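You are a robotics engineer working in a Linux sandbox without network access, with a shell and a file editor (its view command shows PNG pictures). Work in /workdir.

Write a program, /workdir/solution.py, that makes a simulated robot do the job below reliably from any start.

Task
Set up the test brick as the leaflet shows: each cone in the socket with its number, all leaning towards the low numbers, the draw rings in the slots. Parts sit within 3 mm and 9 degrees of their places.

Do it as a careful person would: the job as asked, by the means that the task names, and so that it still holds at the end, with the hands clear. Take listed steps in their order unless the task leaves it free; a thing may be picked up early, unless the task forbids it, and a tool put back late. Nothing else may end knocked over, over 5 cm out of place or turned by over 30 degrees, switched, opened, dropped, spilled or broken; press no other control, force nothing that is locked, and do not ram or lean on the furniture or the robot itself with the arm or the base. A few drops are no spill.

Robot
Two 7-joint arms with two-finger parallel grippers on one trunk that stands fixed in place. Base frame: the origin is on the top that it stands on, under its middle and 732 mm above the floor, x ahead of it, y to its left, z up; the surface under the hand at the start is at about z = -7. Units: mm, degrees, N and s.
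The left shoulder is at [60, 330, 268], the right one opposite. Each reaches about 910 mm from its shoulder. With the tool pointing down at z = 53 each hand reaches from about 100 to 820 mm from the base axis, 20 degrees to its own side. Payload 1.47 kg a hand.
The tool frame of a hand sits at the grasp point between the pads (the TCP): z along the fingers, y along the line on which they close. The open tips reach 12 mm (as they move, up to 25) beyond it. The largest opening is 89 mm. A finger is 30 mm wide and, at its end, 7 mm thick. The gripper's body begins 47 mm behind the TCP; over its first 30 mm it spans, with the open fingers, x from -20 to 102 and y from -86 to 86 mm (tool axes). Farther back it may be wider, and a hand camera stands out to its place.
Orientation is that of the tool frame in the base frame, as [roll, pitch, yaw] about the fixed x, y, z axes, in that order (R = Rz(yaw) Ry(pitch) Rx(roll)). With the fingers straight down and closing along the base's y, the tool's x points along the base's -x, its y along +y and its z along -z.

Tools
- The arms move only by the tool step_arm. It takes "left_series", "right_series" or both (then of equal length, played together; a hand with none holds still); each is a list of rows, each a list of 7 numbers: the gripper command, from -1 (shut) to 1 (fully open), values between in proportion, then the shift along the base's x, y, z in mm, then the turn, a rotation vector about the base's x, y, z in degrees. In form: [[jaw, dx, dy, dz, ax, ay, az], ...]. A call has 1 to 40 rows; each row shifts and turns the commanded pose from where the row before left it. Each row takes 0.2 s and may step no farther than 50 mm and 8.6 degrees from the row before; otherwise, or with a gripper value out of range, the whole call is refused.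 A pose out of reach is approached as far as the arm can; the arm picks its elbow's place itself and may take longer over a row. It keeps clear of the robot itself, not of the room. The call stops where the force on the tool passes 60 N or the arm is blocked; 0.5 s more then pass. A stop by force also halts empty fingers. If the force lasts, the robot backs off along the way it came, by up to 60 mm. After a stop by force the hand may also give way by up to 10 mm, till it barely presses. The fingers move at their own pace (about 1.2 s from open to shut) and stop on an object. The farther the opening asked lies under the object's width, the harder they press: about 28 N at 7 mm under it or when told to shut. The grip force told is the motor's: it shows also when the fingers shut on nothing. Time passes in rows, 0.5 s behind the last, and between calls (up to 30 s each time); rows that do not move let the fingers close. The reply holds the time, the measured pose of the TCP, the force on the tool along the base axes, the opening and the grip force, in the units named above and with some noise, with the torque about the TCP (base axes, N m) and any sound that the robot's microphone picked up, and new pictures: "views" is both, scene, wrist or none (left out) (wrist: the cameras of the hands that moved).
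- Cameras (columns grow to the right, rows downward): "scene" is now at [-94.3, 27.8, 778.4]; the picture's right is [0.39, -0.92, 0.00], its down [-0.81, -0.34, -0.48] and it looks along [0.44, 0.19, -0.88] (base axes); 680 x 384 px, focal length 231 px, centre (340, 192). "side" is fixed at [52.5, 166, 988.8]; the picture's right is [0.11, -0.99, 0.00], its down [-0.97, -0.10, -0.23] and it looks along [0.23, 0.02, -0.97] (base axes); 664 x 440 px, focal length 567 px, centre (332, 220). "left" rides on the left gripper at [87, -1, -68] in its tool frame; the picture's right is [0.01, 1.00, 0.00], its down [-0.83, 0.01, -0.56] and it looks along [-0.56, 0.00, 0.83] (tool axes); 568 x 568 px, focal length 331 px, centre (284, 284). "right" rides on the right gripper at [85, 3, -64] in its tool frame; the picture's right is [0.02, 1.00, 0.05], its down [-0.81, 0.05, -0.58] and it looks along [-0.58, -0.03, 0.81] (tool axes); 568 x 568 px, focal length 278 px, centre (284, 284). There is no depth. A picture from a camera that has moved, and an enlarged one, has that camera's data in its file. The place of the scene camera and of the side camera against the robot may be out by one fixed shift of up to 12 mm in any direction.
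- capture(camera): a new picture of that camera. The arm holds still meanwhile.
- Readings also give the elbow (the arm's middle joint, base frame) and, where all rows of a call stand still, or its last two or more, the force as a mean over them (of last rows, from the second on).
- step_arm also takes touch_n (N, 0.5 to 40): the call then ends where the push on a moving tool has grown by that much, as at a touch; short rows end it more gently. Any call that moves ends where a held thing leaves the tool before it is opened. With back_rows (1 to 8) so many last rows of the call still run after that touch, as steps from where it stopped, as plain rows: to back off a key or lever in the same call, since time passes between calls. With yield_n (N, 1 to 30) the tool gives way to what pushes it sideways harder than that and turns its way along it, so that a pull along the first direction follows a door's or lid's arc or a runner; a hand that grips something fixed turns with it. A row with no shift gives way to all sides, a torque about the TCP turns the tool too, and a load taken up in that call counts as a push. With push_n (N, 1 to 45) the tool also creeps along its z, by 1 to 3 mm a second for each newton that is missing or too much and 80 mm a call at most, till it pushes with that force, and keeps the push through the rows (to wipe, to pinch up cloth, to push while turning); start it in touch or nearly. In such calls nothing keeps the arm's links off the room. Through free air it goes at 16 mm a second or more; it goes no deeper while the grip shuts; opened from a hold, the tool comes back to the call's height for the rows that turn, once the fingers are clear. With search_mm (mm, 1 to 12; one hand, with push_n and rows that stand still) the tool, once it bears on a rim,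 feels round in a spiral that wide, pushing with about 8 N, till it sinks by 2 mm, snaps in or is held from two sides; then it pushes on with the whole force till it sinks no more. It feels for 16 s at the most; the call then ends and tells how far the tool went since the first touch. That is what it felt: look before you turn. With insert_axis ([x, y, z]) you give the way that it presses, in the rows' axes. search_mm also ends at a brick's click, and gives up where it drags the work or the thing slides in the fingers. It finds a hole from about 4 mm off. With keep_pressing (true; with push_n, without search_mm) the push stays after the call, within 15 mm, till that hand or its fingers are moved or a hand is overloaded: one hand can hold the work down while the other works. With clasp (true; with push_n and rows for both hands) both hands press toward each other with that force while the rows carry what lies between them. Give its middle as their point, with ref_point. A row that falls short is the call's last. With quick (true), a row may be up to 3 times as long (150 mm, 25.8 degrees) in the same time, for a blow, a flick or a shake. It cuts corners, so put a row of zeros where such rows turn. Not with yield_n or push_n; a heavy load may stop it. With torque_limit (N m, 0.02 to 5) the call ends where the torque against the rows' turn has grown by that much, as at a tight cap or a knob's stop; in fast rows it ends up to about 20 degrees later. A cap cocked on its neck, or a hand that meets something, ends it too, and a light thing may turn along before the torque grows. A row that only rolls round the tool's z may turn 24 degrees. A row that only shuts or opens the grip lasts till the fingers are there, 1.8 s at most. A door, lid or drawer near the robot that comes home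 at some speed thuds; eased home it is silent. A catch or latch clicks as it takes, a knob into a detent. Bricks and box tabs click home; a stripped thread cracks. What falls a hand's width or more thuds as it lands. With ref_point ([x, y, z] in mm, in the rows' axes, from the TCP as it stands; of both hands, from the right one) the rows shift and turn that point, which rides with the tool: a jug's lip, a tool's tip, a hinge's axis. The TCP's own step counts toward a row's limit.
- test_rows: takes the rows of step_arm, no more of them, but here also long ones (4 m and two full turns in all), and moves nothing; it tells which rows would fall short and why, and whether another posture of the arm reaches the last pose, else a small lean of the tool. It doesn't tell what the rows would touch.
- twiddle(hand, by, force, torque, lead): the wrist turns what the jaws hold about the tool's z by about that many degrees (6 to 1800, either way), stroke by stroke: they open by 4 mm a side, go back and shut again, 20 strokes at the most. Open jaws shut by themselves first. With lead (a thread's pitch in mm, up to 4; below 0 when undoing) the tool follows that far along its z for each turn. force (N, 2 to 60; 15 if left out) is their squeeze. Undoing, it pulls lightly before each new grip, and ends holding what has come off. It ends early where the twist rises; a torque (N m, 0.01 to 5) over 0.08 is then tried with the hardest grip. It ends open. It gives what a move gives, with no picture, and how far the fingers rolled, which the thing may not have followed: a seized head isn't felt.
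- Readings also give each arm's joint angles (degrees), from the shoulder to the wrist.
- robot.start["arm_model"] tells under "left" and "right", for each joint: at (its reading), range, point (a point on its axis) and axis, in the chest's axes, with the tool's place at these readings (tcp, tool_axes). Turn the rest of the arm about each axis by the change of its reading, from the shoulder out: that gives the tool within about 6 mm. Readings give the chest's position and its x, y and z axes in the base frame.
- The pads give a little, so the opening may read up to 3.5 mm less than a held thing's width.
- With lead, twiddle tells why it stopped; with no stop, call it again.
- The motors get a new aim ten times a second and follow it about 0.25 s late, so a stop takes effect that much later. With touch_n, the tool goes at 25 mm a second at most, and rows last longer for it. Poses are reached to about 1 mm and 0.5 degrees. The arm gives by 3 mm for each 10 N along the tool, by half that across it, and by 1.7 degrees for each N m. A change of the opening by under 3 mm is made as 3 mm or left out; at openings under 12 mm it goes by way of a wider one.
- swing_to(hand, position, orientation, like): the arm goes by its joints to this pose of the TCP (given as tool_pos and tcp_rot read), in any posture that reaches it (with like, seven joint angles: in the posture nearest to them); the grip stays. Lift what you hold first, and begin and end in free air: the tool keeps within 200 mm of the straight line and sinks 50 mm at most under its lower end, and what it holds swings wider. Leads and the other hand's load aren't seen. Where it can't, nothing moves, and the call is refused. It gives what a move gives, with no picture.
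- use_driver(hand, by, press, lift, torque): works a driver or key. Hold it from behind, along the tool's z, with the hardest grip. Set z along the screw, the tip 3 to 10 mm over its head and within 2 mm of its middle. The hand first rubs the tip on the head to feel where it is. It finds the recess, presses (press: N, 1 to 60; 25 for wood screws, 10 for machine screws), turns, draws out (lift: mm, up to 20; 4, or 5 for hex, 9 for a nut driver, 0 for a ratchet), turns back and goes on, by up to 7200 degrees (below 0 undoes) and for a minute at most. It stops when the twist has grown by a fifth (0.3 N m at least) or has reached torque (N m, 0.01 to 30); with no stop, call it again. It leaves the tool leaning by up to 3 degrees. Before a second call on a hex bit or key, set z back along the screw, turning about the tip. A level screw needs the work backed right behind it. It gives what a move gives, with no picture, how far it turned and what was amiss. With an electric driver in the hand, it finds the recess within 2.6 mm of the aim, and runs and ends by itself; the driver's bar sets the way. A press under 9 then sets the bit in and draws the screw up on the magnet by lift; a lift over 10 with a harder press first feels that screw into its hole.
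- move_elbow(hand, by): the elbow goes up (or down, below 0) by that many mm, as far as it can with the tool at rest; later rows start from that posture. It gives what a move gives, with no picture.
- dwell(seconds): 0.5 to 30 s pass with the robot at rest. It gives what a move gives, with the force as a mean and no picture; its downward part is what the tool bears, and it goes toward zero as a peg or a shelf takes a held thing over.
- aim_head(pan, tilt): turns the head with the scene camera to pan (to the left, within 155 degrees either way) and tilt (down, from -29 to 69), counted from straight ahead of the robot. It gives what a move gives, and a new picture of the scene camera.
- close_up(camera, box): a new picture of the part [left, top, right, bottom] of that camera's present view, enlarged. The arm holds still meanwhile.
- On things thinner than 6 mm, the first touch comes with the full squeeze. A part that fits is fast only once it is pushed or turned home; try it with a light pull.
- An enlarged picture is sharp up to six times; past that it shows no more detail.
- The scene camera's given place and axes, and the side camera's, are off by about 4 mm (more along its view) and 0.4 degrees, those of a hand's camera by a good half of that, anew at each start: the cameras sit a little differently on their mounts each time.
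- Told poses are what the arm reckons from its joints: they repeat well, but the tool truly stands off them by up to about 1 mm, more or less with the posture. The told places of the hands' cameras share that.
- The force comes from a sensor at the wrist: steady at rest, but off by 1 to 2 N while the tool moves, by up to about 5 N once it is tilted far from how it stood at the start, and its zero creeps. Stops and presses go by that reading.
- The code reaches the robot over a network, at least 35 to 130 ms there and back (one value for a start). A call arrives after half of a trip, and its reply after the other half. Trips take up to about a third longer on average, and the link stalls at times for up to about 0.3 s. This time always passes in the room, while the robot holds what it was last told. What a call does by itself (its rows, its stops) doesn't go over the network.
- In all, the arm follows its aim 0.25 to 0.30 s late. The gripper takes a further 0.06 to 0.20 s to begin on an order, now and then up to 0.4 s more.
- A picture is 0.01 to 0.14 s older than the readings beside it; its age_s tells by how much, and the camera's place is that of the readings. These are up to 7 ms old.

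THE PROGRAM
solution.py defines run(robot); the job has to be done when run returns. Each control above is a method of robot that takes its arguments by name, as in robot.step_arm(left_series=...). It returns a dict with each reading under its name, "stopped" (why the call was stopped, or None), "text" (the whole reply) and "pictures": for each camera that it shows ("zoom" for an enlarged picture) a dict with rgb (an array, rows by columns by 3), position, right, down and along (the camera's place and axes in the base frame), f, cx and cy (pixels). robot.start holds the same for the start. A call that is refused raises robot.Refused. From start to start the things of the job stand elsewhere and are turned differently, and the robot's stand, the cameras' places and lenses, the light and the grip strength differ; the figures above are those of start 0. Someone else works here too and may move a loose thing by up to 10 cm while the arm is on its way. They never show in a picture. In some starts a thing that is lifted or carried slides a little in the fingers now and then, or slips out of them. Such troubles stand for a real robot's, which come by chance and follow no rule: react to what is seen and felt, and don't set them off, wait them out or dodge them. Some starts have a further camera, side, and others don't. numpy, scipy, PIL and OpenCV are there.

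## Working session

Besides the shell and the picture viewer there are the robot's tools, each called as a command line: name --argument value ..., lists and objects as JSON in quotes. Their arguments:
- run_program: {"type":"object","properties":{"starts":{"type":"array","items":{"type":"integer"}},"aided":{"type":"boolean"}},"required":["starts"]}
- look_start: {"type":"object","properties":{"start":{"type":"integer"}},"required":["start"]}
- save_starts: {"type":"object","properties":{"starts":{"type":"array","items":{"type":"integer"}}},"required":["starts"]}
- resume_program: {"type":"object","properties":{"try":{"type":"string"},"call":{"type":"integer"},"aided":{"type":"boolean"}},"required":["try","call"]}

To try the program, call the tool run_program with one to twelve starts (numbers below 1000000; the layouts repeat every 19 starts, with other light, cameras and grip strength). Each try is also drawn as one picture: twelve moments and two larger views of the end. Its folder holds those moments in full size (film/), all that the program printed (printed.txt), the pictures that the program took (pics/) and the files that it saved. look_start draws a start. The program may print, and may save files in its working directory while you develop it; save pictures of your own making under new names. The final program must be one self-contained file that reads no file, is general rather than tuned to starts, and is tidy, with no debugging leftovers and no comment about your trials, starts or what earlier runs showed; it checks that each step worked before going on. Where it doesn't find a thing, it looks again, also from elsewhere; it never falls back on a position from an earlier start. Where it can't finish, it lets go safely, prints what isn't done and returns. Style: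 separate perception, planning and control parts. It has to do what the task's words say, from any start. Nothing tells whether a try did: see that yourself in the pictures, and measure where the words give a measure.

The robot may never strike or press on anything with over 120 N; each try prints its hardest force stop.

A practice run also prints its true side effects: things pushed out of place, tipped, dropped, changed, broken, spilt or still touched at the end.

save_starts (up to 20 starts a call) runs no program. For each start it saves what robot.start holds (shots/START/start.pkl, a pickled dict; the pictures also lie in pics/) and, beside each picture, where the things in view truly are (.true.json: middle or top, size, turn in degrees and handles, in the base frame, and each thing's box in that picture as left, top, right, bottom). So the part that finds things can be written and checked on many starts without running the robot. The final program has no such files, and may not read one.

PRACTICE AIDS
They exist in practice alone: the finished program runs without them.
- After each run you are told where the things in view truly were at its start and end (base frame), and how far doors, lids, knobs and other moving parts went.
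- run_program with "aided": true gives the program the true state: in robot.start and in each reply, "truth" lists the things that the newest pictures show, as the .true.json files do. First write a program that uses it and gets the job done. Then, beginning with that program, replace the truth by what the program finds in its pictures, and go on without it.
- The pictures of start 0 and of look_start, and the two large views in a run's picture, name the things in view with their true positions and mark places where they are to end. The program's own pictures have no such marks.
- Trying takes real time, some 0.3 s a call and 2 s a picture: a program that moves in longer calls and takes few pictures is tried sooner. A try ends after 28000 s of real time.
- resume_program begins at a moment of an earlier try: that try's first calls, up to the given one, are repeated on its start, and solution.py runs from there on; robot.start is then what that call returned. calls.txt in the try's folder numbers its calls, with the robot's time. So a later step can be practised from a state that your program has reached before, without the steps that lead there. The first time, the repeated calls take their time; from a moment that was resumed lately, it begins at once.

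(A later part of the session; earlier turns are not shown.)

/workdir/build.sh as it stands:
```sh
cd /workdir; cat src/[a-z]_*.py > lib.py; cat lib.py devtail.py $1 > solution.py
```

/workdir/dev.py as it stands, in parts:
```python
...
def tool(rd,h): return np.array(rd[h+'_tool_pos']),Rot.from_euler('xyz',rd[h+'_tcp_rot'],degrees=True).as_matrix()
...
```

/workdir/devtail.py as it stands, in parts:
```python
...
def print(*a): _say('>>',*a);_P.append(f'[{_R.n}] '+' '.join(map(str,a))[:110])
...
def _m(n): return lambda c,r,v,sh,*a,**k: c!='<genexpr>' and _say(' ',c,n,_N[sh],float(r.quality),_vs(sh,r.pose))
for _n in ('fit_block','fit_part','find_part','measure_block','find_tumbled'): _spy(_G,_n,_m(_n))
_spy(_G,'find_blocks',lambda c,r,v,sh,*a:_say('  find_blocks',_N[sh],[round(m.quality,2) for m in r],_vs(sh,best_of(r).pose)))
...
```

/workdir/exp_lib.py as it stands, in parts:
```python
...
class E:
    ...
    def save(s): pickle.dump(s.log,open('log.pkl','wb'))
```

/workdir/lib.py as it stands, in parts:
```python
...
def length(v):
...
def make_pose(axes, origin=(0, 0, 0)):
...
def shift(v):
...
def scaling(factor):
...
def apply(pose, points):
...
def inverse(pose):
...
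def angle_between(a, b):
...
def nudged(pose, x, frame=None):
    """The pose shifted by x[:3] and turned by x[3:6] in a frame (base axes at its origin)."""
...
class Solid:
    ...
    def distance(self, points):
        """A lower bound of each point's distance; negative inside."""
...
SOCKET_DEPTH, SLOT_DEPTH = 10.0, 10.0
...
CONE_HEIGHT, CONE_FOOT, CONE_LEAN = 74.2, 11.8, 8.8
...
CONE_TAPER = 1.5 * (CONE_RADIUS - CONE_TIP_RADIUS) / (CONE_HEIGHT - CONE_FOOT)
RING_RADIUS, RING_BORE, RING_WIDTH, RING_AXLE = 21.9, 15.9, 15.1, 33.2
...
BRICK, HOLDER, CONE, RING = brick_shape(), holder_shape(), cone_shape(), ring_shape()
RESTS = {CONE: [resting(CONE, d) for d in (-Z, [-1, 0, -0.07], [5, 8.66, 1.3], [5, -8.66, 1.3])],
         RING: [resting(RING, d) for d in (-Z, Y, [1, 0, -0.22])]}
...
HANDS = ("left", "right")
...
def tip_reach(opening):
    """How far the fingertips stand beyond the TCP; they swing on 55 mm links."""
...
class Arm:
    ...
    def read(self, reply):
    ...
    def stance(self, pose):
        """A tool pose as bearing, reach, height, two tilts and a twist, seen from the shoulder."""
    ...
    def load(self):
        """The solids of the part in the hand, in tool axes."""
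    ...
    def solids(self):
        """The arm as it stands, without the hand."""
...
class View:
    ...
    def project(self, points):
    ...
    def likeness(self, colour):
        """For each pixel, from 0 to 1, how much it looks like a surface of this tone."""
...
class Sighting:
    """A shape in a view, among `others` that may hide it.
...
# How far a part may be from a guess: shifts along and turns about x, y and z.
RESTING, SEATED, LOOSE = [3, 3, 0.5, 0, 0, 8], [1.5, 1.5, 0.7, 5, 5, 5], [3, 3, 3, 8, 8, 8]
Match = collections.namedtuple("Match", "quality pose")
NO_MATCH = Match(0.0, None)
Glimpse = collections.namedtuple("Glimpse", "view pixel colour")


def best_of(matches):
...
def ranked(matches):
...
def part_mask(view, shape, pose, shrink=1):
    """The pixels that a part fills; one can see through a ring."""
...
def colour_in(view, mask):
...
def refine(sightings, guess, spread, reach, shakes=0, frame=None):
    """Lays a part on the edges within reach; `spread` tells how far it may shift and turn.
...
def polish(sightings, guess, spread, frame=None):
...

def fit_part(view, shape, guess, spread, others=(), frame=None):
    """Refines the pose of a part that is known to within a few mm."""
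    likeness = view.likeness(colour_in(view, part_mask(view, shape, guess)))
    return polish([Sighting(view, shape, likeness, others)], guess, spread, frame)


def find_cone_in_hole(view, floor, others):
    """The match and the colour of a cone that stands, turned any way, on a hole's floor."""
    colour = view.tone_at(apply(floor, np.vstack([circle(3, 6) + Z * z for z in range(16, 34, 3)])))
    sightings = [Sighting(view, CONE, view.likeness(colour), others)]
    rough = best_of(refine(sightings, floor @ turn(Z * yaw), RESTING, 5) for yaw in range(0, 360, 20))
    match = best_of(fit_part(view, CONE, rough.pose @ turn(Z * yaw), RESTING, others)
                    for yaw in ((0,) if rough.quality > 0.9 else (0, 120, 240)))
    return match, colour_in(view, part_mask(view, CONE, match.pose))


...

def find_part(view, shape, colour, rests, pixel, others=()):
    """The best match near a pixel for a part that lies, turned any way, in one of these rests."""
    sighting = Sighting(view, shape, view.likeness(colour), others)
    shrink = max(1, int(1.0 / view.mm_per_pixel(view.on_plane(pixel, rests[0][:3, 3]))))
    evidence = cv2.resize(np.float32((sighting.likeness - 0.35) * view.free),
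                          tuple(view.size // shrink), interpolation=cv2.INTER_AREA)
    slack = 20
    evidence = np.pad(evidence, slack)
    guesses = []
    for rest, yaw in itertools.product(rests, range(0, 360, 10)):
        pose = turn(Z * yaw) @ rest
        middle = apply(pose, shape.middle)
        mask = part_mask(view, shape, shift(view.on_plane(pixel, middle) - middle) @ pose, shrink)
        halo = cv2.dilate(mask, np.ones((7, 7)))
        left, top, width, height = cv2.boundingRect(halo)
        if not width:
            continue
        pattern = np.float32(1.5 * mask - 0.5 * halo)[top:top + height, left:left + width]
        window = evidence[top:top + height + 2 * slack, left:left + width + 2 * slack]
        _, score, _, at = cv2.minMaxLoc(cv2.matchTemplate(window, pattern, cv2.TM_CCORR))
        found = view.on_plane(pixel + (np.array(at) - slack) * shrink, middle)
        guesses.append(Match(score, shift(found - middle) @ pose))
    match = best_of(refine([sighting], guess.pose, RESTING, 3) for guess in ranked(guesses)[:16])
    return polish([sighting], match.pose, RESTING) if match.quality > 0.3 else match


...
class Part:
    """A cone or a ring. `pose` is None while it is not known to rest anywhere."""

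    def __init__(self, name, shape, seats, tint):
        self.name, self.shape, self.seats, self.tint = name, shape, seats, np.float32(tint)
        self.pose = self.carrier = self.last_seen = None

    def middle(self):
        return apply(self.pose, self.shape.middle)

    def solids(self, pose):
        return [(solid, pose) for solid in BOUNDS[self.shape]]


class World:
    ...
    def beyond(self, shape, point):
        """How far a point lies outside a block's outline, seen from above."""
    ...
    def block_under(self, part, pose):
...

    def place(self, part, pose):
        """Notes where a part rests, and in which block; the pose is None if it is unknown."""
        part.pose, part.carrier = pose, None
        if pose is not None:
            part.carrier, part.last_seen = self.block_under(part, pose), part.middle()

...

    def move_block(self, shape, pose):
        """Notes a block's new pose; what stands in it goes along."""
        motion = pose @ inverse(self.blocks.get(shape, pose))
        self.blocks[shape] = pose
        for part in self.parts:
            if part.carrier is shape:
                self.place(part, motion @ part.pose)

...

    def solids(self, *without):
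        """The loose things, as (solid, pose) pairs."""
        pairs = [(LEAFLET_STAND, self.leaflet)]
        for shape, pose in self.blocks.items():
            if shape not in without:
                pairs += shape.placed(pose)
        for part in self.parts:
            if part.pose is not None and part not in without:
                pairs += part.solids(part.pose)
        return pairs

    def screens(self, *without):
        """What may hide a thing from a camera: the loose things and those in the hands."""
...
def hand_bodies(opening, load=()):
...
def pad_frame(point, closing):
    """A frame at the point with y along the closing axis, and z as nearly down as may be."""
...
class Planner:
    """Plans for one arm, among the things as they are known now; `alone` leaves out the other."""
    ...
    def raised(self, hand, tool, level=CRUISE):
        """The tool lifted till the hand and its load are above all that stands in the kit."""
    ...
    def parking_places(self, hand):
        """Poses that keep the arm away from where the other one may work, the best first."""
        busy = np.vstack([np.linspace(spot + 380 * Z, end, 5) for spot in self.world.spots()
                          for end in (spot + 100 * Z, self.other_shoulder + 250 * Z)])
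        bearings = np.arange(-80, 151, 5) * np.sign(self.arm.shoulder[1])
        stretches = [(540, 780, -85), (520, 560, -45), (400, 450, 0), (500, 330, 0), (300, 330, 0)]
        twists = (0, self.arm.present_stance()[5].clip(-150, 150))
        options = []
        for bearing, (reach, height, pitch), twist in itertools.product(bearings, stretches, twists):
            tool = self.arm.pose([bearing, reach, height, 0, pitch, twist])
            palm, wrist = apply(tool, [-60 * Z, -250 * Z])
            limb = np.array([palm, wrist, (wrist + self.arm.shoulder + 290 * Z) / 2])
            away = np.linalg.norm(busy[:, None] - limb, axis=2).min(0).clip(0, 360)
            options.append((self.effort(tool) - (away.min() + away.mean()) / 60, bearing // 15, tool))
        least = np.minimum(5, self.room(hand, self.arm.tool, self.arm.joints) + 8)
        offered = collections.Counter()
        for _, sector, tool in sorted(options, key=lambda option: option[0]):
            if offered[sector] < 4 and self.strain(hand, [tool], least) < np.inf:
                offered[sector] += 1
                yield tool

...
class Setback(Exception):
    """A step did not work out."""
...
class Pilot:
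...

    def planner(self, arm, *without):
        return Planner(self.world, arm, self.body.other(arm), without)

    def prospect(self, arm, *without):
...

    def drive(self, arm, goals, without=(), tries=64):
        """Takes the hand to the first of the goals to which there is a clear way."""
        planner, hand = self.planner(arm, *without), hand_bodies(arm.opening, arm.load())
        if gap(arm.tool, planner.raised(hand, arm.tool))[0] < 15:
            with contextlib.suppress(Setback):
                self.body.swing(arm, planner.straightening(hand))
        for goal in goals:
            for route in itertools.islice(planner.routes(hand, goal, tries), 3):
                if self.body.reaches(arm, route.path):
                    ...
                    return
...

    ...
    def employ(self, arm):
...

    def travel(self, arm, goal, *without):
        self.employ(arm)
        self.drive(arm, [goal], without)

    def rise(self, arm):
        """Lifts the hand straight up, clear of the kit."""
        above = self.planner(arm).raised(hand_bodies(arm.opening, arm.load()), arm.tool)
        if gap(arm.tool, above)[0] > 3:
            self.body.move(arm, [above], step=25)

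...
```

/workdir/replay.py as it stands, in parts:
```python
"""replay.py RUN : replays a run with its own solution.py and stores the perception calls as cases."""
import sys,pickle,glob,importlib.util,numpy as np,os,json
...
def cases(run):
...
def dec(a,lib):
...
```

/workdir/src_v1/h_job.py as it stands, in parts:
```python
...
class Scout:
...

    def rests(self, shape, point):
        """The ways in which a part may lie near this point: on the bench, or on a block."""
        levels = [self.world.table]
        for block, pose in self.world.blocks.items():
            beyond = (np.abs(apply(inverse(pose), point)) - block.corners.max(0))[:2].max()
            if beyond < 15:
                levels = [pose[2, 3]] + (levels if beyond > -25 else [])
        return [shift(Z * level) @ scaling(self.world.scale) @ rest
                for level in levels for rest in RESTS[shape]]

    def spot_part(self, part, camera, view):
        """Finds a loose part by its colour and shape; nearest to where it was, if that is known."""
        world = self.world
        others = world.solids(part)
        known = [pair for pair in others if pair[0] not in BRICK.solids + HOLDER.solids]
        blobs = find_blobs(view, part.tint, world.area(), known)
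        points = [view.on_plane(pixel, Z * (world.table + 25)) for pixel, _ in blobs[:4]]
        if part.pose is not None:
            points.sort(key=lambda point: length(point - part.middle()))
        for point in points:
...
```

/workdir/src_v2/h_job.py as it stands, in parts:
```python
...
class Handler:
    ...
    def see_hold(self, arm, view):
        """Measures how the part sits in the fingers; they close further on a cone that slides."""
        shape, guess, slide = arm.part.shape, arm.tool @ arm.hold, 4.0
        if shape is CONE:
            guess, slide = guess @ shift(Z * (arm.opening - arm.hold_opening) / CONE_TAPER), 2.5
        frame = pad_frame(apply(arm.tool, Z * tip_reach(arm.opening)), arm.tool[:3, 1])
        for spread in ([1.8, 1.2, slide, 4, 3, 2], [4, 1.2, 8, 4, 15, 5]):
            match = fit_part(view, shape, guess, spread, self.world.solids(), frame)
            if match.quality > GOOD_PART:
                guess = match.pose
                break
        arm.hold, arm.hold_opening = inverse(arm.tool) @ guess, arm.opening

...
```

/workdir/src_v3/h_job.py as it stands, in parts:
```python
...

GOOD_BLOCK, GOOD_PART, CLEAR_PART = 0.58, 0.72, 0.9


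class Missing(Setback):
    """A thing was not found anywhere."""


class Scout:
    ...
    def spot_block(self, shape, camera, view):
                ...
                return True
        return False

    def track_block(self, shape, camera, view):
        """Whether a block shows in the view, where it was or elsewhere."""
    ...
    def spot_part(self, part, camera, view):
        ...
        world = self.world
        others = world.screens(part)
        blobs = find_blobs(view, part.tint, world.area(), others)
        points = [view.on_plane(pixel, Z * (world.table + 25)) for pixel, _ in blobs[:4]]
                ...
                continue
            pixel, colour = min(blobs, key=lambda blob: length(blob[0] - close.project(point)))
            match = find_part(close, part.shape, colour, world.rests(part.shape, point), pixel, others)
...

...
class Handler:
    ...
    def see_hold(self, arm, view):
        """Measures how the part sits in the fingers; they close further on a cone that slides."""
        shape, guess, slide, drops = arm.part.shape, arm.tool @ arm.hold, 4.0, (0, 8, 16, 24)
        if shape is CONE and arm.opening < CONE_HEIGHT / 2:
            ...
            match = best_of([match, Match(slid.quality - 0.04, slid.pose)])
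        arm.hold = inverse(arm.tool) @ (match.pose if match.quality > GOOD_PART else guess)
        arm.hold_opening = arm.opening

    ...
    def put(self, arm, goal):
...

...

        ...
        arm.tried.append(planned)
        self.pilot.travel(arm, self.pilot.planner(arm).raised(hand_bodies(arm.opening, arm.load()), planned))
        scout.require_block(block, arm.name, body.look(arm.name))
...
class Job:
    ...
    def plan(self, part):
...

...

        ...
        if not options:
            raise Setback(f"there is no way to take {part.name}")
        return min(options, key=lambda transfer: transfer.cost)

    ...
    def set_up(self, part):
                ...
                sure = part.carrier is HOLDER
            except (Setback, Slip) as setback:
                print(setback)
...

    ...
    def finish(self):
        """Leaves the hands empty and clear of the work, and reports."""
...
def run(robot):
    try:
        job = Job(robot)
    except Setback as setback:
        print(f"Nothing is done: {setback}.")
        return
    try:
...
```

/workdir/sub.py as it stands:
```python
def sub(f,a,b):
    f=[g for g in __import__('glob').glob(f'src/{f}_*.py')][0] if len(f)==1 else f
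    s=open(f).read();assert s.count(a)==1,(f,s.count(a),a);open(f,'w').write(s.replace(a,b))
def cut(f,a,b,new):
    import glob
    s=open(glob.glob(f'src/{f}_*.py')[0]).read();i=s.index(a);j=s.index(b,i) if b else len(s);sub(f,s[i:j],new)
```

```bash
cd /workdir && export OMP_NUM_THREADS=1; python - <<'E'
from sub import *
sub('f','(540, 780, -85), (520, 560, -45)','(620, 785, -78), (600, 540, -45)')
sub('g','''    def travel(self, arm, goal, *without):
        self.employ(arm)
        self.drive(arm, [goal], without)
''','''    def travel(self, arm, goal):
        """Takes the hand to a goal; a wide swing halts above it, to let the elbow come up."""
        self.employ(arm)
        if abs(arm.stance(goal)[0] - arm.stance(arm.tool)[0]) > 50:
            self.drive(arm, [self.above(arm, goal)])
        self.drive(arm, [goal])
''')
sub('g','''    def drive(self, arm, goals, without=(), tries=64):
        """Takes the hand to the first of the goals to which there is a clear way."""
        planner, hand = self.planner(arm, *without), hand_bodies(arm.opening, arm.load())
''','''    def above(self, arm, tool):
        return self.planner(arm).raised(hand_bodies(arm.opening, arm.load()), tool)

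    def drive(self, arm, goals, tries=64):
        """Takes the hand to the first of the goals to which there is a clear way."""
        planner, hand = self.planner(arm), hand_bodies(arm.opening, arm.load())
''')
sub('g','''    def planner(self, arm, *without):
        return Planner(self.world, arm, self.body.other(arm), without)
''','''    def planner(self, arm):
        return Planner(self.world, arm, self.body.other(arm))
''')
sub('g','''        above = self.planner(arm).raised(hand_bodies(arm.opening, arm.load()), arm.tool)
''','''        above = self.above(arm, arm.tool)
''')
sub('h','''self.pilot.planner(arm).raised(hand_bodies(arm.opening, arm.load()), planned))''','''self.pilot.above(arm, planned))''')
# identity
sub('e','''        self.pose = self.carrier = self.last_seen = None
''','''        self.pose = self.carrier = self.last_seen = None
        self.doubt = 0.0
''')
sub('e','''    """A cone or a ring. `pose` is None while it is not known to rest anywhere."""''',
'''    """A cone or a ring. Its `pose`, good to `doubt` mm, is None unless it is known to rest."""''')
cut('e','    def place(self','    def move_block','''    def place(self, part, pose, doubt=0.0):
        """Notes where a part rests, and in which block; the pose is None if it is unknown."""
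        part.pose, part.carrier, part.doubt = pose, None, doubt
        if pose is not None:
            part.carrier, part.last_seen = self.block_under(part, pose), part.middle()

    def is_taken(self, part, pose, doubt=0.0):
        """Whether another part is known to be at about this pose, and nearer than this part."""
        here = apply(pose, part.shape.middle)
        own = np.inf if part.pose is None else length(part.middle() - here)
        return any(length(other.middle() - here) < min(own, 20 + max(doubt, other.doubt))
                   for other in self.parts if other is not part and other.pose is not None)

''')
sub('e','''                self.place(part, motion @ part.pose)''','''                self.place(part, motion @ part.pose, part.doubt)''')
cut('e','    def rests(self','    def solids(self, *without)','''    def rests(self, shape, point):
        """The ways in which a part may lie near a point: on the bench, on a block or in its holes."""
        ways = [(self.table, rest) for rest in RESTS[shape]]
        for block, pose in self.blocks.items():
            if self.beyond(block, point) < 35:
                ways += [(pose[2, 3], rest) for rest in RESTS[shape]]
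                ways.append((pose[2, 3] - SOCKET_DEPTH * self.scale, np.eye(4)))
        return [shift(Z * level) @ scaling(self.scale) @ rest for level, rest in ways]

    def bears(self, part, pose):
        """Whether a part at this pose neither floats nor is sunk in a block beyond its foot."""
        block, corners = self.block_under(part, pose), part.shape.corners
        ground = self.table if block is None else self.blocks[block][2, 3]
        body = apply(pose, corners[corners[:, 2] > SOCKET_DEPTH])
        return apply(pose, corners)[:, 2].min() < ground + 4 and all(
            shape.solids[0].distance(apply(inverse(place), body)).min() > -5
            for shape, place in self.blocks.items())

''')
sub('d','''def find_part(view, shape, colour, rests, pixel, others=()):
    """The best match near a pixel for a part that lies, turned any way, in one of these rests."""
''','''def find_part(glimpse, shape, rests, possible, others):
    """The best possible match for a part that lies, turned any way, in one of these rests."""
    view, pixel, colour = glimpse
''')
sub('d','''    match = best_of(refine([sighting], guess.pose, RESTING, 3) for guess in ranked(guesses)[:16])
''','''    likely = itertools.islice(filter(possible, (guess.pose for guess in ranked(guesses))), 16)
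    match = best_of(refine([sighting], pose, RESTING, 3) for pose in likely)
''')
sub('d','''def find_cone_in_hole(''','''def find_held(view, shape, guess, frame, others):
    """The match of a part that may have slid down between the pads, or swivelled on them."""
    pivot = make_pose(frame[:3, :3], apply(guess, Z * RING_AXLE) if shape is RING else frame[:3, 3])
    spread, rough = [4, 1.2, 6, 6, 12, 6], []
    for drop, swivel in itertools.product((0, 8, 16, 24), range(-100, 101, 20)):
        pose = nudged(guess, [0, 0, drop, 0, swivel, 0], pivot)
        sighting = Sighting(view, shape, view.likeness(colour_in(view, part_mask(view, shape, pose))), others)
        quality, pose = refine([sighting], pose, spread, 8, frame=pivot @ shift(Z * drop))
        rough.append(Match(quality - abs(swivel) / 1000, pose))
    return best_of(fit_part(view, shape, pose, spread, others, pivot) for _, pose in ranked(rough)[:2])


def find_cone_in_hole(''')
cut('h','''            pixel, colour = min(blobs''','''        return False

    def triangulate''','''            glimpse = Glimpse(close, *min(blobs, key=lambda blob: length(blob[0] - close.project(point))))
            match = find_part(glimpse, part.shape, world.rests(part.shape, point),
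                              lambda pose: world.bears(part, pose), others)
            if match.quality < GOOD_PART and camera in HANDS:
                match = self.triangulate(part, glimpse)
            if match.quality > GOOD_PART and not world.is_taken(part, match.pose, doubt):
                world.place(part, match.pose, doubt)
                return True
''')
sub('h','''        others = world.screens(part)
        blobs''','''        others, doubt = world.screens(part), 0.0 if camera in HANDS else FIXED_CAMERA_DOUBT
        blobs''')
sub('h','''GOOD_BLOCK, GOOD_PART, CLEAR_PART = 0.58, 0.72, 0.9
''','''GOOD_BLOCK, GOOD_PART, CLEAR_PART = 0.58, 0.72, 0.9
FIXED_CAMERA_DOUBT = 30.0
TROUBLES = (Setback, Slip, ValueError, cv2.error)  # The last two come of useless pictures.
''')
cut('h','''        shape, guess, slide, drops =''','''        arm.hold = inverse(arm.tool) @ (match''','''        shape, guess, slide = arm.part.shape, arm.tool @ arm.hold, 4.0
        if shape is CONE and arm.opening < CONE_HEIGHT / 2:
            guess, slide = guess @ shift(Z * (arm.opening - arm.hold_opening) / CONE_TAPER), 2.5
        frame = pad_frame(apply(arm.tool, Z * tip_reach(arm.opening)), arm.tool[:3, 1])
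        others = self.world.solids()
        match = fit_part(view, shape, guess, [1.8, 1.2, slide, 4, 3, 2], others, frame)
        if match.quality < CLEAR_PART:
            slid = find_held(view, shape, guess, frame, others)
            match = best_of([match, Match(slid.quality - 0.04, slid.pose)])
''')
sub('h','''class Missing(Setback):
    """A thing was not found anywhere."""''','''class Impasse(Setback):
    """Trying again at once would not help."""''')
s=open('src/h_job.py').read().replace('Missing','Impasse');open('src/h_job.py','w').write(s)
sub('h','''raise Setback(f"there is no way to take''','''raise Impasse(f"there is no way to take''')
sub('h','''            except (Setback, Slip) as setback:''','''            except TROUBLES as setback:''')
sub('h','''    except Setback as setback:
        print(setback)
    job.finish()''','''    except TROUBLES as setback:
        print(setback)
    finally:
        job.finish()''')
sub('devtail.py','''for _n in ('fit_block','fit_part','find_part','measure_block','find_tumbled')''','''for _n in ('fit_block','fit_part','find_part','measure_block','find_tumbled','find_held')''')
sub('replay.py','''('fit_block','fit_part','find_part',''','''('fit_block','fit_part','find_part','find_held',''')
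E
sh build.sh; cat ev.py; cat > t45.py <<'E'
"""see_hold benchmark on stored cases"""
from dev import *;import lib,replay,sys,time;from lib import *
np.set_printoptions(precision=1,suppress=True,linewidth=200)
for run in sorted(r for g in sys.argv[1:] for r in glob.glob('runs/'+g)):
    if not os.path.exists(run+'/log.pkl'): continue
    seen=set()
    for c in replay.cases(run):
        if c['caller']!='see_hold' or c['n'] in seen or c['fn']!='fit_part': continue
        seen.add(c['n'])
        if c['result'][0]>.92: continue
        a=replay.dec(c['args'],lib)
        if len(a)<6: continue
        v,sh,g,sp,oth,fr=a;m=fit_part(*a)
        if m.quality>.9: continue
        t0=time.time();h=find_held(v,sh,g,fr,oth)
        T=[t for t in c['truth'] or [] if t['name']==('firing cone' if sh is CONE else 'draw ring')]
        def e(p):
            if not T: return ''
            q=apply(p,sh.middle);t=min(T,key=lambda t:length(q-t['centre']));return f"{q-t['centre']} tilt {angle_between(p[:3,2],Z):.0f}/{t['tilt']}"
        print(run[5:],c['n'],'cone' if sh is CONE else 'ring',f'{m.quality:.2f}',e(m.pose),'| '+('*' if h.quality-.04>max(m.quality,.72) else ' '),f'{h.quality:.2f}',e(h.pose),f'{time.time()-t0:.0f}s',flush=True)
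E
(python t45.py '020*' '018*' > a.txt 2>&1 & python t45.py '01[123]*' > b.txt 2>&1; wait); cat a.txt b.txt | sed 's/  */ /g'
```

```text
"""ev.py fn[,fn] runglob [perturb|false] [thr]"""
from dev import *;import lib,replay,sys,collections;from lib import *
NM={BRICK:'test brick',HOLDER:'cone holder',CONE:'firing cone',RING:'draw ring'}
def err(sh,pose,truth):
    T=[t for t in truth or [] if t['name']==NM[sh]]
    if pose is None or not T: return np.full(4,np.nan)
    c=apply(pose,sh.middle);t=min(T,key=lambda t:length(c-t['centre']));e=wrap(heading(pose[:3,0])-t['yaw'])
    return np.array([*(c-t['centre']),wrap(2*e)/2 if sh is RING else e])
if __name__=='__main__':
  fns=sys.argv[1].split(',');mode=sys.argv[3] if len(sys.argv)>3 else '';thr=float(sys.argv[4]) if len(sys.argv)>4 else .65
  rng=np.random.default_rng(0);Q=collections.defaultdict(list)
  for run in sorted(glob.glob('runs/'+sys.argv[2])):
    if not os.path.exists(run+'/trace.txt'): continue
    for c in replay.cases(run):
        if c['fn'] not in fns: continue
        a=replay.dec(c['args'],lib);kw={k:replay.dec(x,lib) for k,x in c['kw'].items()};f=getattr(lib,c['fn'])
        sh=CONE if c['fn']=='find_cone_in_hole' else a[1]
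        if mode=='perturb':
            r0=f(*a,**kw)
            a[2]=nudged(r0.pose,rng.uniform(-1.5,1.5,6)*a[3],a[5] if len(a)>5 else None) if c['fn']=='fit_part' else nudged(r0.pose,rng.uniform(-1.5,1.5,6)*a[3]*[1,1,0,0,0,.3])
        if mode=='false':
            d=circle(1,1,rng.uniform(0,360))[0];a[2]=nudged(a[2],[*d*16,0,0,60 if c['fn']=='fit_part' else 0])
        r=f(*a,**kw)
        if c['fn']=='find_cone_in_hole': r=r[0]
        if c['fn']=='find_blocks':
            for m in r:
                e=err(sh,m.pose,c['truth'])
                if not np.isnan(e[0]): Q['block '+str(length(e)<20)].append(m.quality)
                if (length(e)<20)!=(m.quality>thr) and not np.isnan(e[0]): print(run,c['n'],NM[sh],round(m.quality,2),e)
            continue
        e=err(sh,r.pose,c['truth']);Q[c['caller']+' '+NM[sh]].append(r.quality)
        if mode=='perturb':
            d=np.abs(apply(r.pose,sh.corners)-apply(r0.pose,sh.corners)).max()
            if d>1.5 and r.quality<r0.quality-.05: print(run,c['n'],c['caller'],NM[sh],round(r0.quality,2),round(r.quality,2),round(d,1))
        elif (r.quality>thr) if mode=='false' else (r.quality<thr or abs(e[3])>5): print(run,c['n'],c['caller'],NM[sh],round(r.quality,2),e)
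  for k,q in Q.items(): print(k,len(q),np.percentile(q,[0,10,50,90,100]))
Still running in the background as job /tmp/bash_jobs.1000/e1a13c32a482 (pid 7888).
```

```bash
cd /workdir && cat a.txt b.txt | sed 's/  */ /g'; cat /tmp/bash_jobs.1000/e1a13c32a482/stderr
```

```text
018_start55 209 ring 0.71 [-0.8 -0.9 16. ] tilt 0/0 | * 0.98 [-0.8 -0.6 0.4] tilt 1/0 1s
018_start55 211 ring 0.79 [-0.1 -0.1 16.1] tilt 1/3 | * 0.96 [-3.8 1.2 1.6] tilt 42/3 1s
018_start55 219 ring 0.78 [ 1. -0.1 16.4] tilt 0/2 | * 0.95 [-1.3 0.4 0.6] tilt 22/2 1s
018_start55 227 ring 0.78 [ 0.5 0.1 16.4] tilt 0/2 | * 0.96 [-1.9 0.8 0.2] tilt 22/2 1s
018_start55 239 ring 0.72 [ 0.7 -0.3 16.9] tilt 0/2 | * 0.99 [ 0.2 -0. 0.4] tilt 3/2 1s
018_start55 241 ring 0.79 [ 0.8 -0.1 16.9] tilt 1/2 | * 0.97 [0.2 0.2 0.5] tilt 2/2 1s
018_start55 249 ring 0.78 [ 0.4 -0.3 17. ] tilt 0/1 | * 0.97 [0. 0. 0.4] tilt 1/1 1s
018_start55 257 ring 0.77 [ 0.6 -0.2 17. ] tilt 1/1 | * 0.97 [-1.8 0.6 0.9] tilt 21/1 1s
018_start55 269 ring 0.72 [-0. -0.2 17. ] tilt 0/0 | * 0.99 [ 0.6 -0.5 0.3] tilt 1/0 1s
018_start55 271 ring 0.77 [ 0.2 0.3 17.7] tilt 1/0 | * 0.98 [ 4.4 -1.2 2. ] tilt 39/0 1s
018_start55 279 ring 0.78 [ 0.1 0.7 17.5] tilt 0/1 | * 0.94 [0.5 0.1 0.5] tilt 2/1 1s
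018_start55 287 ring 0.78 [-0.2 0.4 19.9] tilt 0/1 | * 0.96 [ 0. -0. 1.] tilt 1/1 1s
018_start55 293 ring 0.70 [ 0.8 -0.9 19.4] tilt 1/0 | * 0.98 [ 0.3 -0.1 0.8] tilt 0/0 1s
018_start55 295 ring 0.77 [-0. -0.9 17.8] tilt 0/1 | * 0.99 [-0. -0.3 -0.3] tilt 1/1 1s
020_start113 191 ring 0.76 [-0.6 -0.1 3.2] tilt 1/8 | * 0.95 [-0.5 -0.2 0.5] tilt 9/8 1s
020_start116 356 ring 0.89 [ 0.1 -1. -0. ] tilt 91/91 | 0.90 [ 0.1 -1. -0. ] tilt 91/91 3s
020_start116 383 ring 0.86 [ 0.6 -0.7 0.7] tilt 4/4 | 0.87 [ 0.7 -0.7 0.7] tilt 4/4 2s
020_start51 249 ring 0.32 [ 1.2 -0.7 19.8] tilt 3/36 | * 0.94 [-0.6 -0.1 -0.5] tilt 36/36 2s
020_start51 257 ring 0.47 [-0.4 -2. 16. ] tilt 4/37 | 0.73 [ 0.2 -1.7 -0.6] tilt 36/37 2s
020_start51 260 ring 0.45 [-0.2 -1.4 16.9] tilt 4/38 | * 0.91 [-0.1 0.1 -0.2] tilt 38/38 2s
020_start51 272 ring 0.25 [ 7.1 -5.3 14. ] tilt 0/84 | 0.63 [-0.2 -0.9 -1.2] tilt 84/84 2s
020_start51 275 ring 0.26 [ 5.7 -6.2 13.3] tilt 1/84 | * 0.90 [ 0.5 -0.6 -0.8] tilt 84/84 2s
020_start51 285 ring 0.28 [ 2. -7.6 10.7] tilt 1/91 | 0.64 [-1.3 -0.8 -1. ] tilt 91/91 2s
020_start51 288 ring 0.27 [ 1.9 -8. 11.6] tilt 1/91 | 0.64 [-1.5 -1.1 -0.7] tilt 91/91 2s
020_start51 297 ring 0.30 [-3.7 4. 13.1] tilt 1/91 | 0.72 [ 1.4 -0.1 -4.1] tilt 91/91 2s
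020_start51 308 ring 0.36 [-3.5 9. 12.8] tilt 2/87 | 0.58 [ 1.7 -1.2 -5.8] tilt 92/87 2s
020_start51 311 ring 0.33 [-2.7 8.4 14. ] tilt 2/87 | 0.59 [ 2.4 -1.8 -5.1] tilt 91/87 2s
exception IndexError('list index out of range')
011_start23 217 ring 0.62 [-1.2 1.9 14.5] tilt 0/0 | 0.67 [-3.4 3. 34.7] tilt 61/0 2s
012_start22 181 ring 0.64 [-0.5 -0.9 8.6] tilt 1/1 | * 0.99 [-0.3 -0.4 -0.3] tilt 0/1 1s
013_start55 185 cone 0.40 [-2.7 1.1 1.1] tilt 1/5 | 0.46 [-2.7 1.8 5.2] tilt 3/5 2s
013_start55 187 cone 0.44 [-2.9 1. 0.7] tilt 0/5 | * 0.81 [ -5.1 -11. -16.7] tilt 42/5 1s
```

```bash
cd /workdir && export OMP_NUM_THREADS=1; python show.py 011_23:217:fit_part 013_55:185:fit_part 013_55:187:fit_part 018_55:211:fit_part -r && python -c "
from PIL import Image;im=Image.open('v/a.png');im.resize((im.width*3//4,im.height*3//4)).save('v/a.png')"
```

```text
(no output)
```

View /workdir/v/a.png

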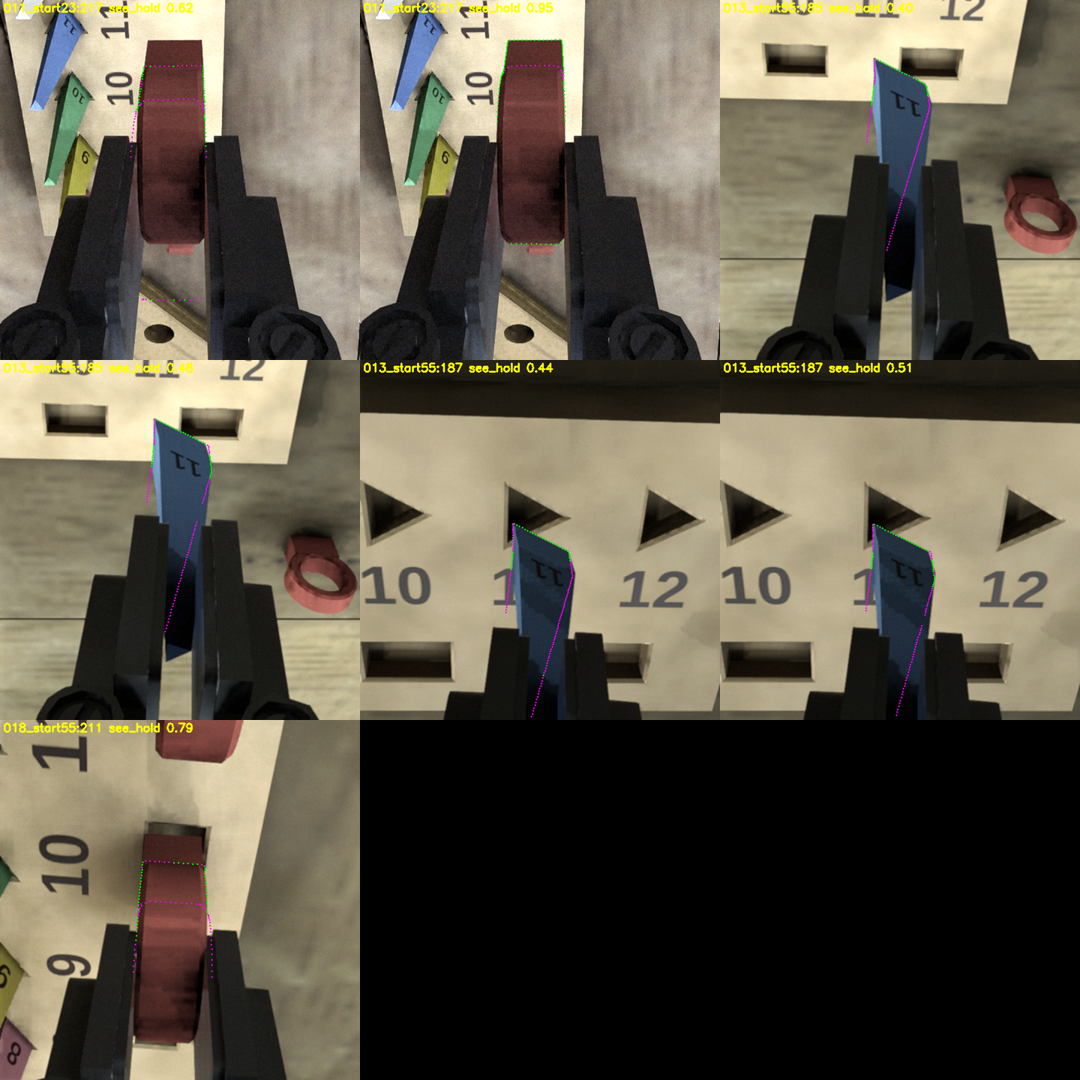

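```bash
cd /workdir && export OMP_NUM_THREADS=1; python - <<'E'
from sub import *
cut('d','def find_held(','def find_cone_in_hole(','''def find_held(view, shape, guess, frame, others):
    """The match of a part that has shifted in the pads' frame; a ring may slide far, and swivel."""
    spread, drops = [4, 1.2, 6, 5, 15, 6], (0, 8, 16, 24) if shape is RING else (0,)
    match = best_of(fit_part(view, shape, shift(drop * frame[:3, 2]) @ guess, spread, others, frame)
                    for drop in drops)
    if shape is CONE or match.quality > GOOD_PART:
        return match
    axle, rough = make_pose(frame[:3, :3], apply(guess, Z * RING_AXLE)), []
    for drop, swivel in itertools.product(drops, range(-100, 101, 20)):
        pose = nudged(guess, [0, 0, drop, 0, swivel, 0], axle)
        rough.append(refine([part_sighting(view, shape, pose, others)], pose, spread, 8, frame=axle))
    return best_of(fit_part(view, shape, pose, spread, others, axle) for _, pose in ranked(rough)[:3])


''')
cut('d','def fit_part(','def find_held(','''def part_sighting(view, shape, guess, others):
    return Sighting(view, shape, view.likeness(colour_in(view, part_mask(view, shape, guess))), others)


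def fit_part(view, shape, guess, spread, others=(), frame=None):
    """Refines the pose of a part that is known to within a few mm."""
    return polish([part_sighting(view, shape, guess, others)], guess, spread, frame)


''')
sub('h','''GOOD_BLOCK, GOOD_PART, CLEAR_PART = 0.58, 0.72, 0.9
''','')
sub('d','''NO_MATCH = Match(0.0, None)
''','''NO_MATCH = Match(0.0, None)
GOOD_BLOCK, GOOD_PART, CLEAR_PART = 0.58, 0.72, 0.9
''')
E
sh build.sh; (python t45.py '020*' '018*' > a.txt 2>&1 & python t45.py '01[123]*' > b.txt 2>&1; wait); cat a.txt b.txt | sed 's/  */ /g'
```

```text
018_start55 209 ring 0.71 [-0.8 -0.9 16. ] tilt 0/0 | * 0.98 [-0.8 -0.6 0.4] tilt 1/0 1s
018_start55 211 ring 0.79 [-0.1 -0.1 16.1] tilt 1/3 | * 0.94 [-0.2 0.2 0.3] tilt 3/3 1s
018_start55 219 ring 0.78 [ 1. -0.1 16.4] tilt 0/2 | * 0.93 [ 0.7 -0. 0.3] tilt 2/2 1s
018_start55 227 ring 0.78 [ 0.5 0.1 16.4] tilt 0/2 | * 0.94 [0.4 0.3 0. ] tilt 1/2 1s
018_start55 239 ring 0.72 [ 0.7 -0.3 16.9] tilt 0/2 | * 0.99 [0.2 0. 0.4] tilt 3/2 1s
018_start55 241 ring 0.79 [ 0.8 -0.1 16.9] tilt 1/2 | * 0.97 [0.2 0.2 0.5] tilt 2/2 1s
018_start55 249 ring 0.78 [ 0.4 -0.3 17. ] tilt 0/1 | * 0.97 [-0. 0. 0.4] tilt 1/1 1s
018_start55 257 ring 0.77 [ 0.6 -0.2 17. ] tilt 1/1 | * 0.96 [0.2 0. 0.6] tilt 1/1 1s
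018_start55 269 ring 0.72 [-0. -0.2 17. ] tilt 0/0 | * 0.99 [ 0.6 -0.5 0.3] tilt 1/0 1s
018_start55 271 ring 0.77 [ 0.2 0.3 17.7] tilt 1/0 | * 0.98 [ 1. -0.3 0.7] tilt 0/0 1s
018_start55 279 ring 0.78 [ 0.1 0.7 17.5] tilt 0/1 | * 0.94 [0.5 0.2 0.5] tilt 2/1 1s
018_start55 287 ring 0.78 [-0.2 0.4 19.9] tilt 0/1 | * 0.96 [ 0. -0. 1.] tilt 1/1 1s
018_start55 293 ring 0.70 [ 0.8 -0.9 19.4] tilt 1/0 | * 0.98 [ 0.3 -0.1 0.7] tilt 0/0 1s
018_start55 295 ring 0.77 [-0. -0.9 17.8] tilt 0/1 | * 0.99 [-0. -0.3 -0.3] tilt 1/1 1s
020_start113 191 ring 0.76 [-0.6 -0.1 3.2] tilt 1/8 | * 0.95 [-0.6 -0.2 0.5] tilt 9/8 1s
020_start116 356 ring 0.89 [ 0.1 -1. -0. ] tilt 91/91 | 0.89 [ 0.1 -1. -0. ] tilt 91/91 2s
020_start116 383 ring 0.86 [ 0.6 -0.7 0.7] tilt 4/4 | 0.86 [ 0.7 -0.7 0.7] tilt 4/4 2s
020_start51 249 ring 0.32 [ 1.2 -0.7 19.8] tilt 3/36 | 0.75 [ 0.3 -0.2 -0.8] tilt 34/36 4s
020_start51 257 ring 0.47 [-0.4 -2. 16. ] tilt 4/37 | 0.70 [ 0.2 -1.6 -0.6] tilt 36/37 4s
020_start51 260 ring 0.45 [-0.2 -1.4 16.9] tilt 4/38 | * 0.81 [-0. 0.3 0.5] tilt 38/38 4s
020_start51 272 ring 0.25 [ 7.1 -5.3 14. ] tilt 0/84 | * 0.89 [ 0.5 0.3 -0.9] tilt 84/84 4s
020_start51 275 ring 0.26 [ 5.7 -6.2 13.3] tilt 1/84 | * 0.90 [ 0.5 -0.6 -0.8] tilt 84/84 5s
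020_start51 285 ring 0.28 [ 2. -7.6 10.7] tilt 1/91 | 0.64 [-1.3 -0.8 -1. ] tilt 91/91 4s
020_start51 288 ring 0.27 [ 1.9 -8. 11.6] tilt 1/91 | * 0.92 [-0.4 -0.4 -0.5] tilt 92/91 4s
020_start51 297 ring 0.30 [-3.7 4. 13.1] tilt 1/91 | 0.72 [ 1.4 -0.2 -4.4] tilt 91/91 4s
020_start51 308 ring 0.36 [-3.5 9. 12.8] tilt 2/87 | * 0.78 [ 0.5 -1.7 -6.7] tilt 91/87 4s
020_start51 311 ring 0.33 [-2.7 8.4 14. ] tilt 2/87 | 0.60 [ 2.2 -1.9 -4.7] tilt 91/87 4s
011_start23 217 ring 0.62 [-1.2 1.9 14.5] tilt 0/0 | * 0.94 [-0.9 1.3 0.5] tilt 0/0 2s
012_start22 181 ring 0.64 [-0.5 -0.9 8.6] tilt 1/1 | * 0.98 [-0.2 -0.4 -0.3] tilt 1/1 0s
013_start55 185 cone 0.40 [-2.7 1.1 1.1] tilt 1/5 | 0.45 [-2.8 1.8 4.4] tilt 2/5 0s
013_start55 187 cone 0.44 [-2.9 1. 0.7] tilt 0/5 | 0.48 [-3. 1.6 3.5] tilt 2/5 0s
```

```bash
cd /workdir && export OMP_NUM_THREADS=1; python - <<'E'
from sub import *
cut('d','def find_held(','def find_cone_in_hole(','''def find_held(view, shape, guess, frame, others):
    """The match of a part that has shifted in the pads' frame; a ring may slide far, and swivel."""
    def axle(pose):
        return make_pose(frame[:3, :3], apply(pose, Z * RING_AXLE))

    slid = [shift(drop * frame[:3, 2]) @ guess for drop in range(0, 25 if shape is RING else 1, 8)]
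    match = best_of(fit_part(view, shape, pose, SLID, others, frame) for pose in slid)
    if shape is CONE or match.quality > GOOD_PART:
        return match
    swivelled = [nudged(pose, [0, 0, 0, 0, swivel, 0], axle(pose))
                 for pose in slid for swivel in range(-100, 101, 20)]
    rough = ranked(refine([part_sighting(view, shape, pose, others)], pose, SWIVELLED, 8, 0, axle(pose))
                   for pose in swivelled)
    return best_of(fit_part(view, shape, pose, SWIVELLED, others, axle(pose)) for _, pose in rough[:3])


''')
sub('d','''RESTING, SEATED, LOOSE = [3, 3, 0.5, 0, 0, 8], [1.5, 1.5, 0.7, 5, 5, 5], [3, 3, 3, 8, 8, 8]
''','''RESTING, SEATED, LOOSE = [3, 3, 0.5, 0, 0, 8], [1.5, 1.5, 0.7, 5, 5, 5], [3, 3, 3, 8, 8, 8]
SLID, SWIVELLED = [4, 1.2, 6, 5, 15, 6], [4, 1.5, 6, 10, 12, 10]
''')
sub('devtail.py','''for _n in ('fit_block','fit_part','find_part','measure''','''for _n in ('fit_block','fit_part','find_part','measure''')
E
sh build.sh; python t45.py '020_start51' | sed 's/  */ /g'
```

```text
020_start51 249 ring 0.32 [ 1.2 -0.7 19.8] tilt 3/36 | * 0.97 [-0.6 -0.1 -0.6] tilt 36/36 3s
020_start51 257 ring 0.47 [-0.4 -2. 16. ] tilt 4/37 | * 0.93 [ 0.2 -0.4 -0.3] tilt 37/37 4s
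020_start51 260 ring 0.45 [-0.2 -1.4 16.9] tilt 4/38 | * 0.95 [-0.1 0.1 -0.5] tilt 38/38 4s
020_start51 272 ring 0.25 [ 7.1 -5.3 14. ] tilt 0/84 | * 0.91 [ 0.5 0.3 -0.9] tilt 84/84 5s
020_start51 275 ring 0.26 [ 5.7 -6.2 13.3] tilt 1/84 | * 0.91 [ 0.5 -0.6 -0.8] tilt 84/84 4s
020_start51 285 ring 0.28 [ 2. -7.6 10.7] tilt 1/91 | * 0.91 [-0.1 -0. -0.7] tilt 92/91 4s
020_start51 288 ring 0.27 [ 1.9 -8. 11.6] tilt 1/91 | * 0.93 [-0.4 -0.4 -0.5] tilt 92/91 4s
020_start51 297 ring 0.30 [-3.7 4. 13.1] tilt 1/91 | * 0.94 [ 0.1 0.6 -0.6] tilt 92/91 3s
020_start51 308 ring 0.36 [-3.5 9. 12.8] tilt 2/87 | * 0.95 [-0.7 0.3 -0.6] tilt 88/87 3s
020_start51 311 ring 0.33 [-2.7 8.4 14. ] tilt 2/87 | * 0.94 [ 0.2 -0.2 0. ] tilt 87/87 4s
```

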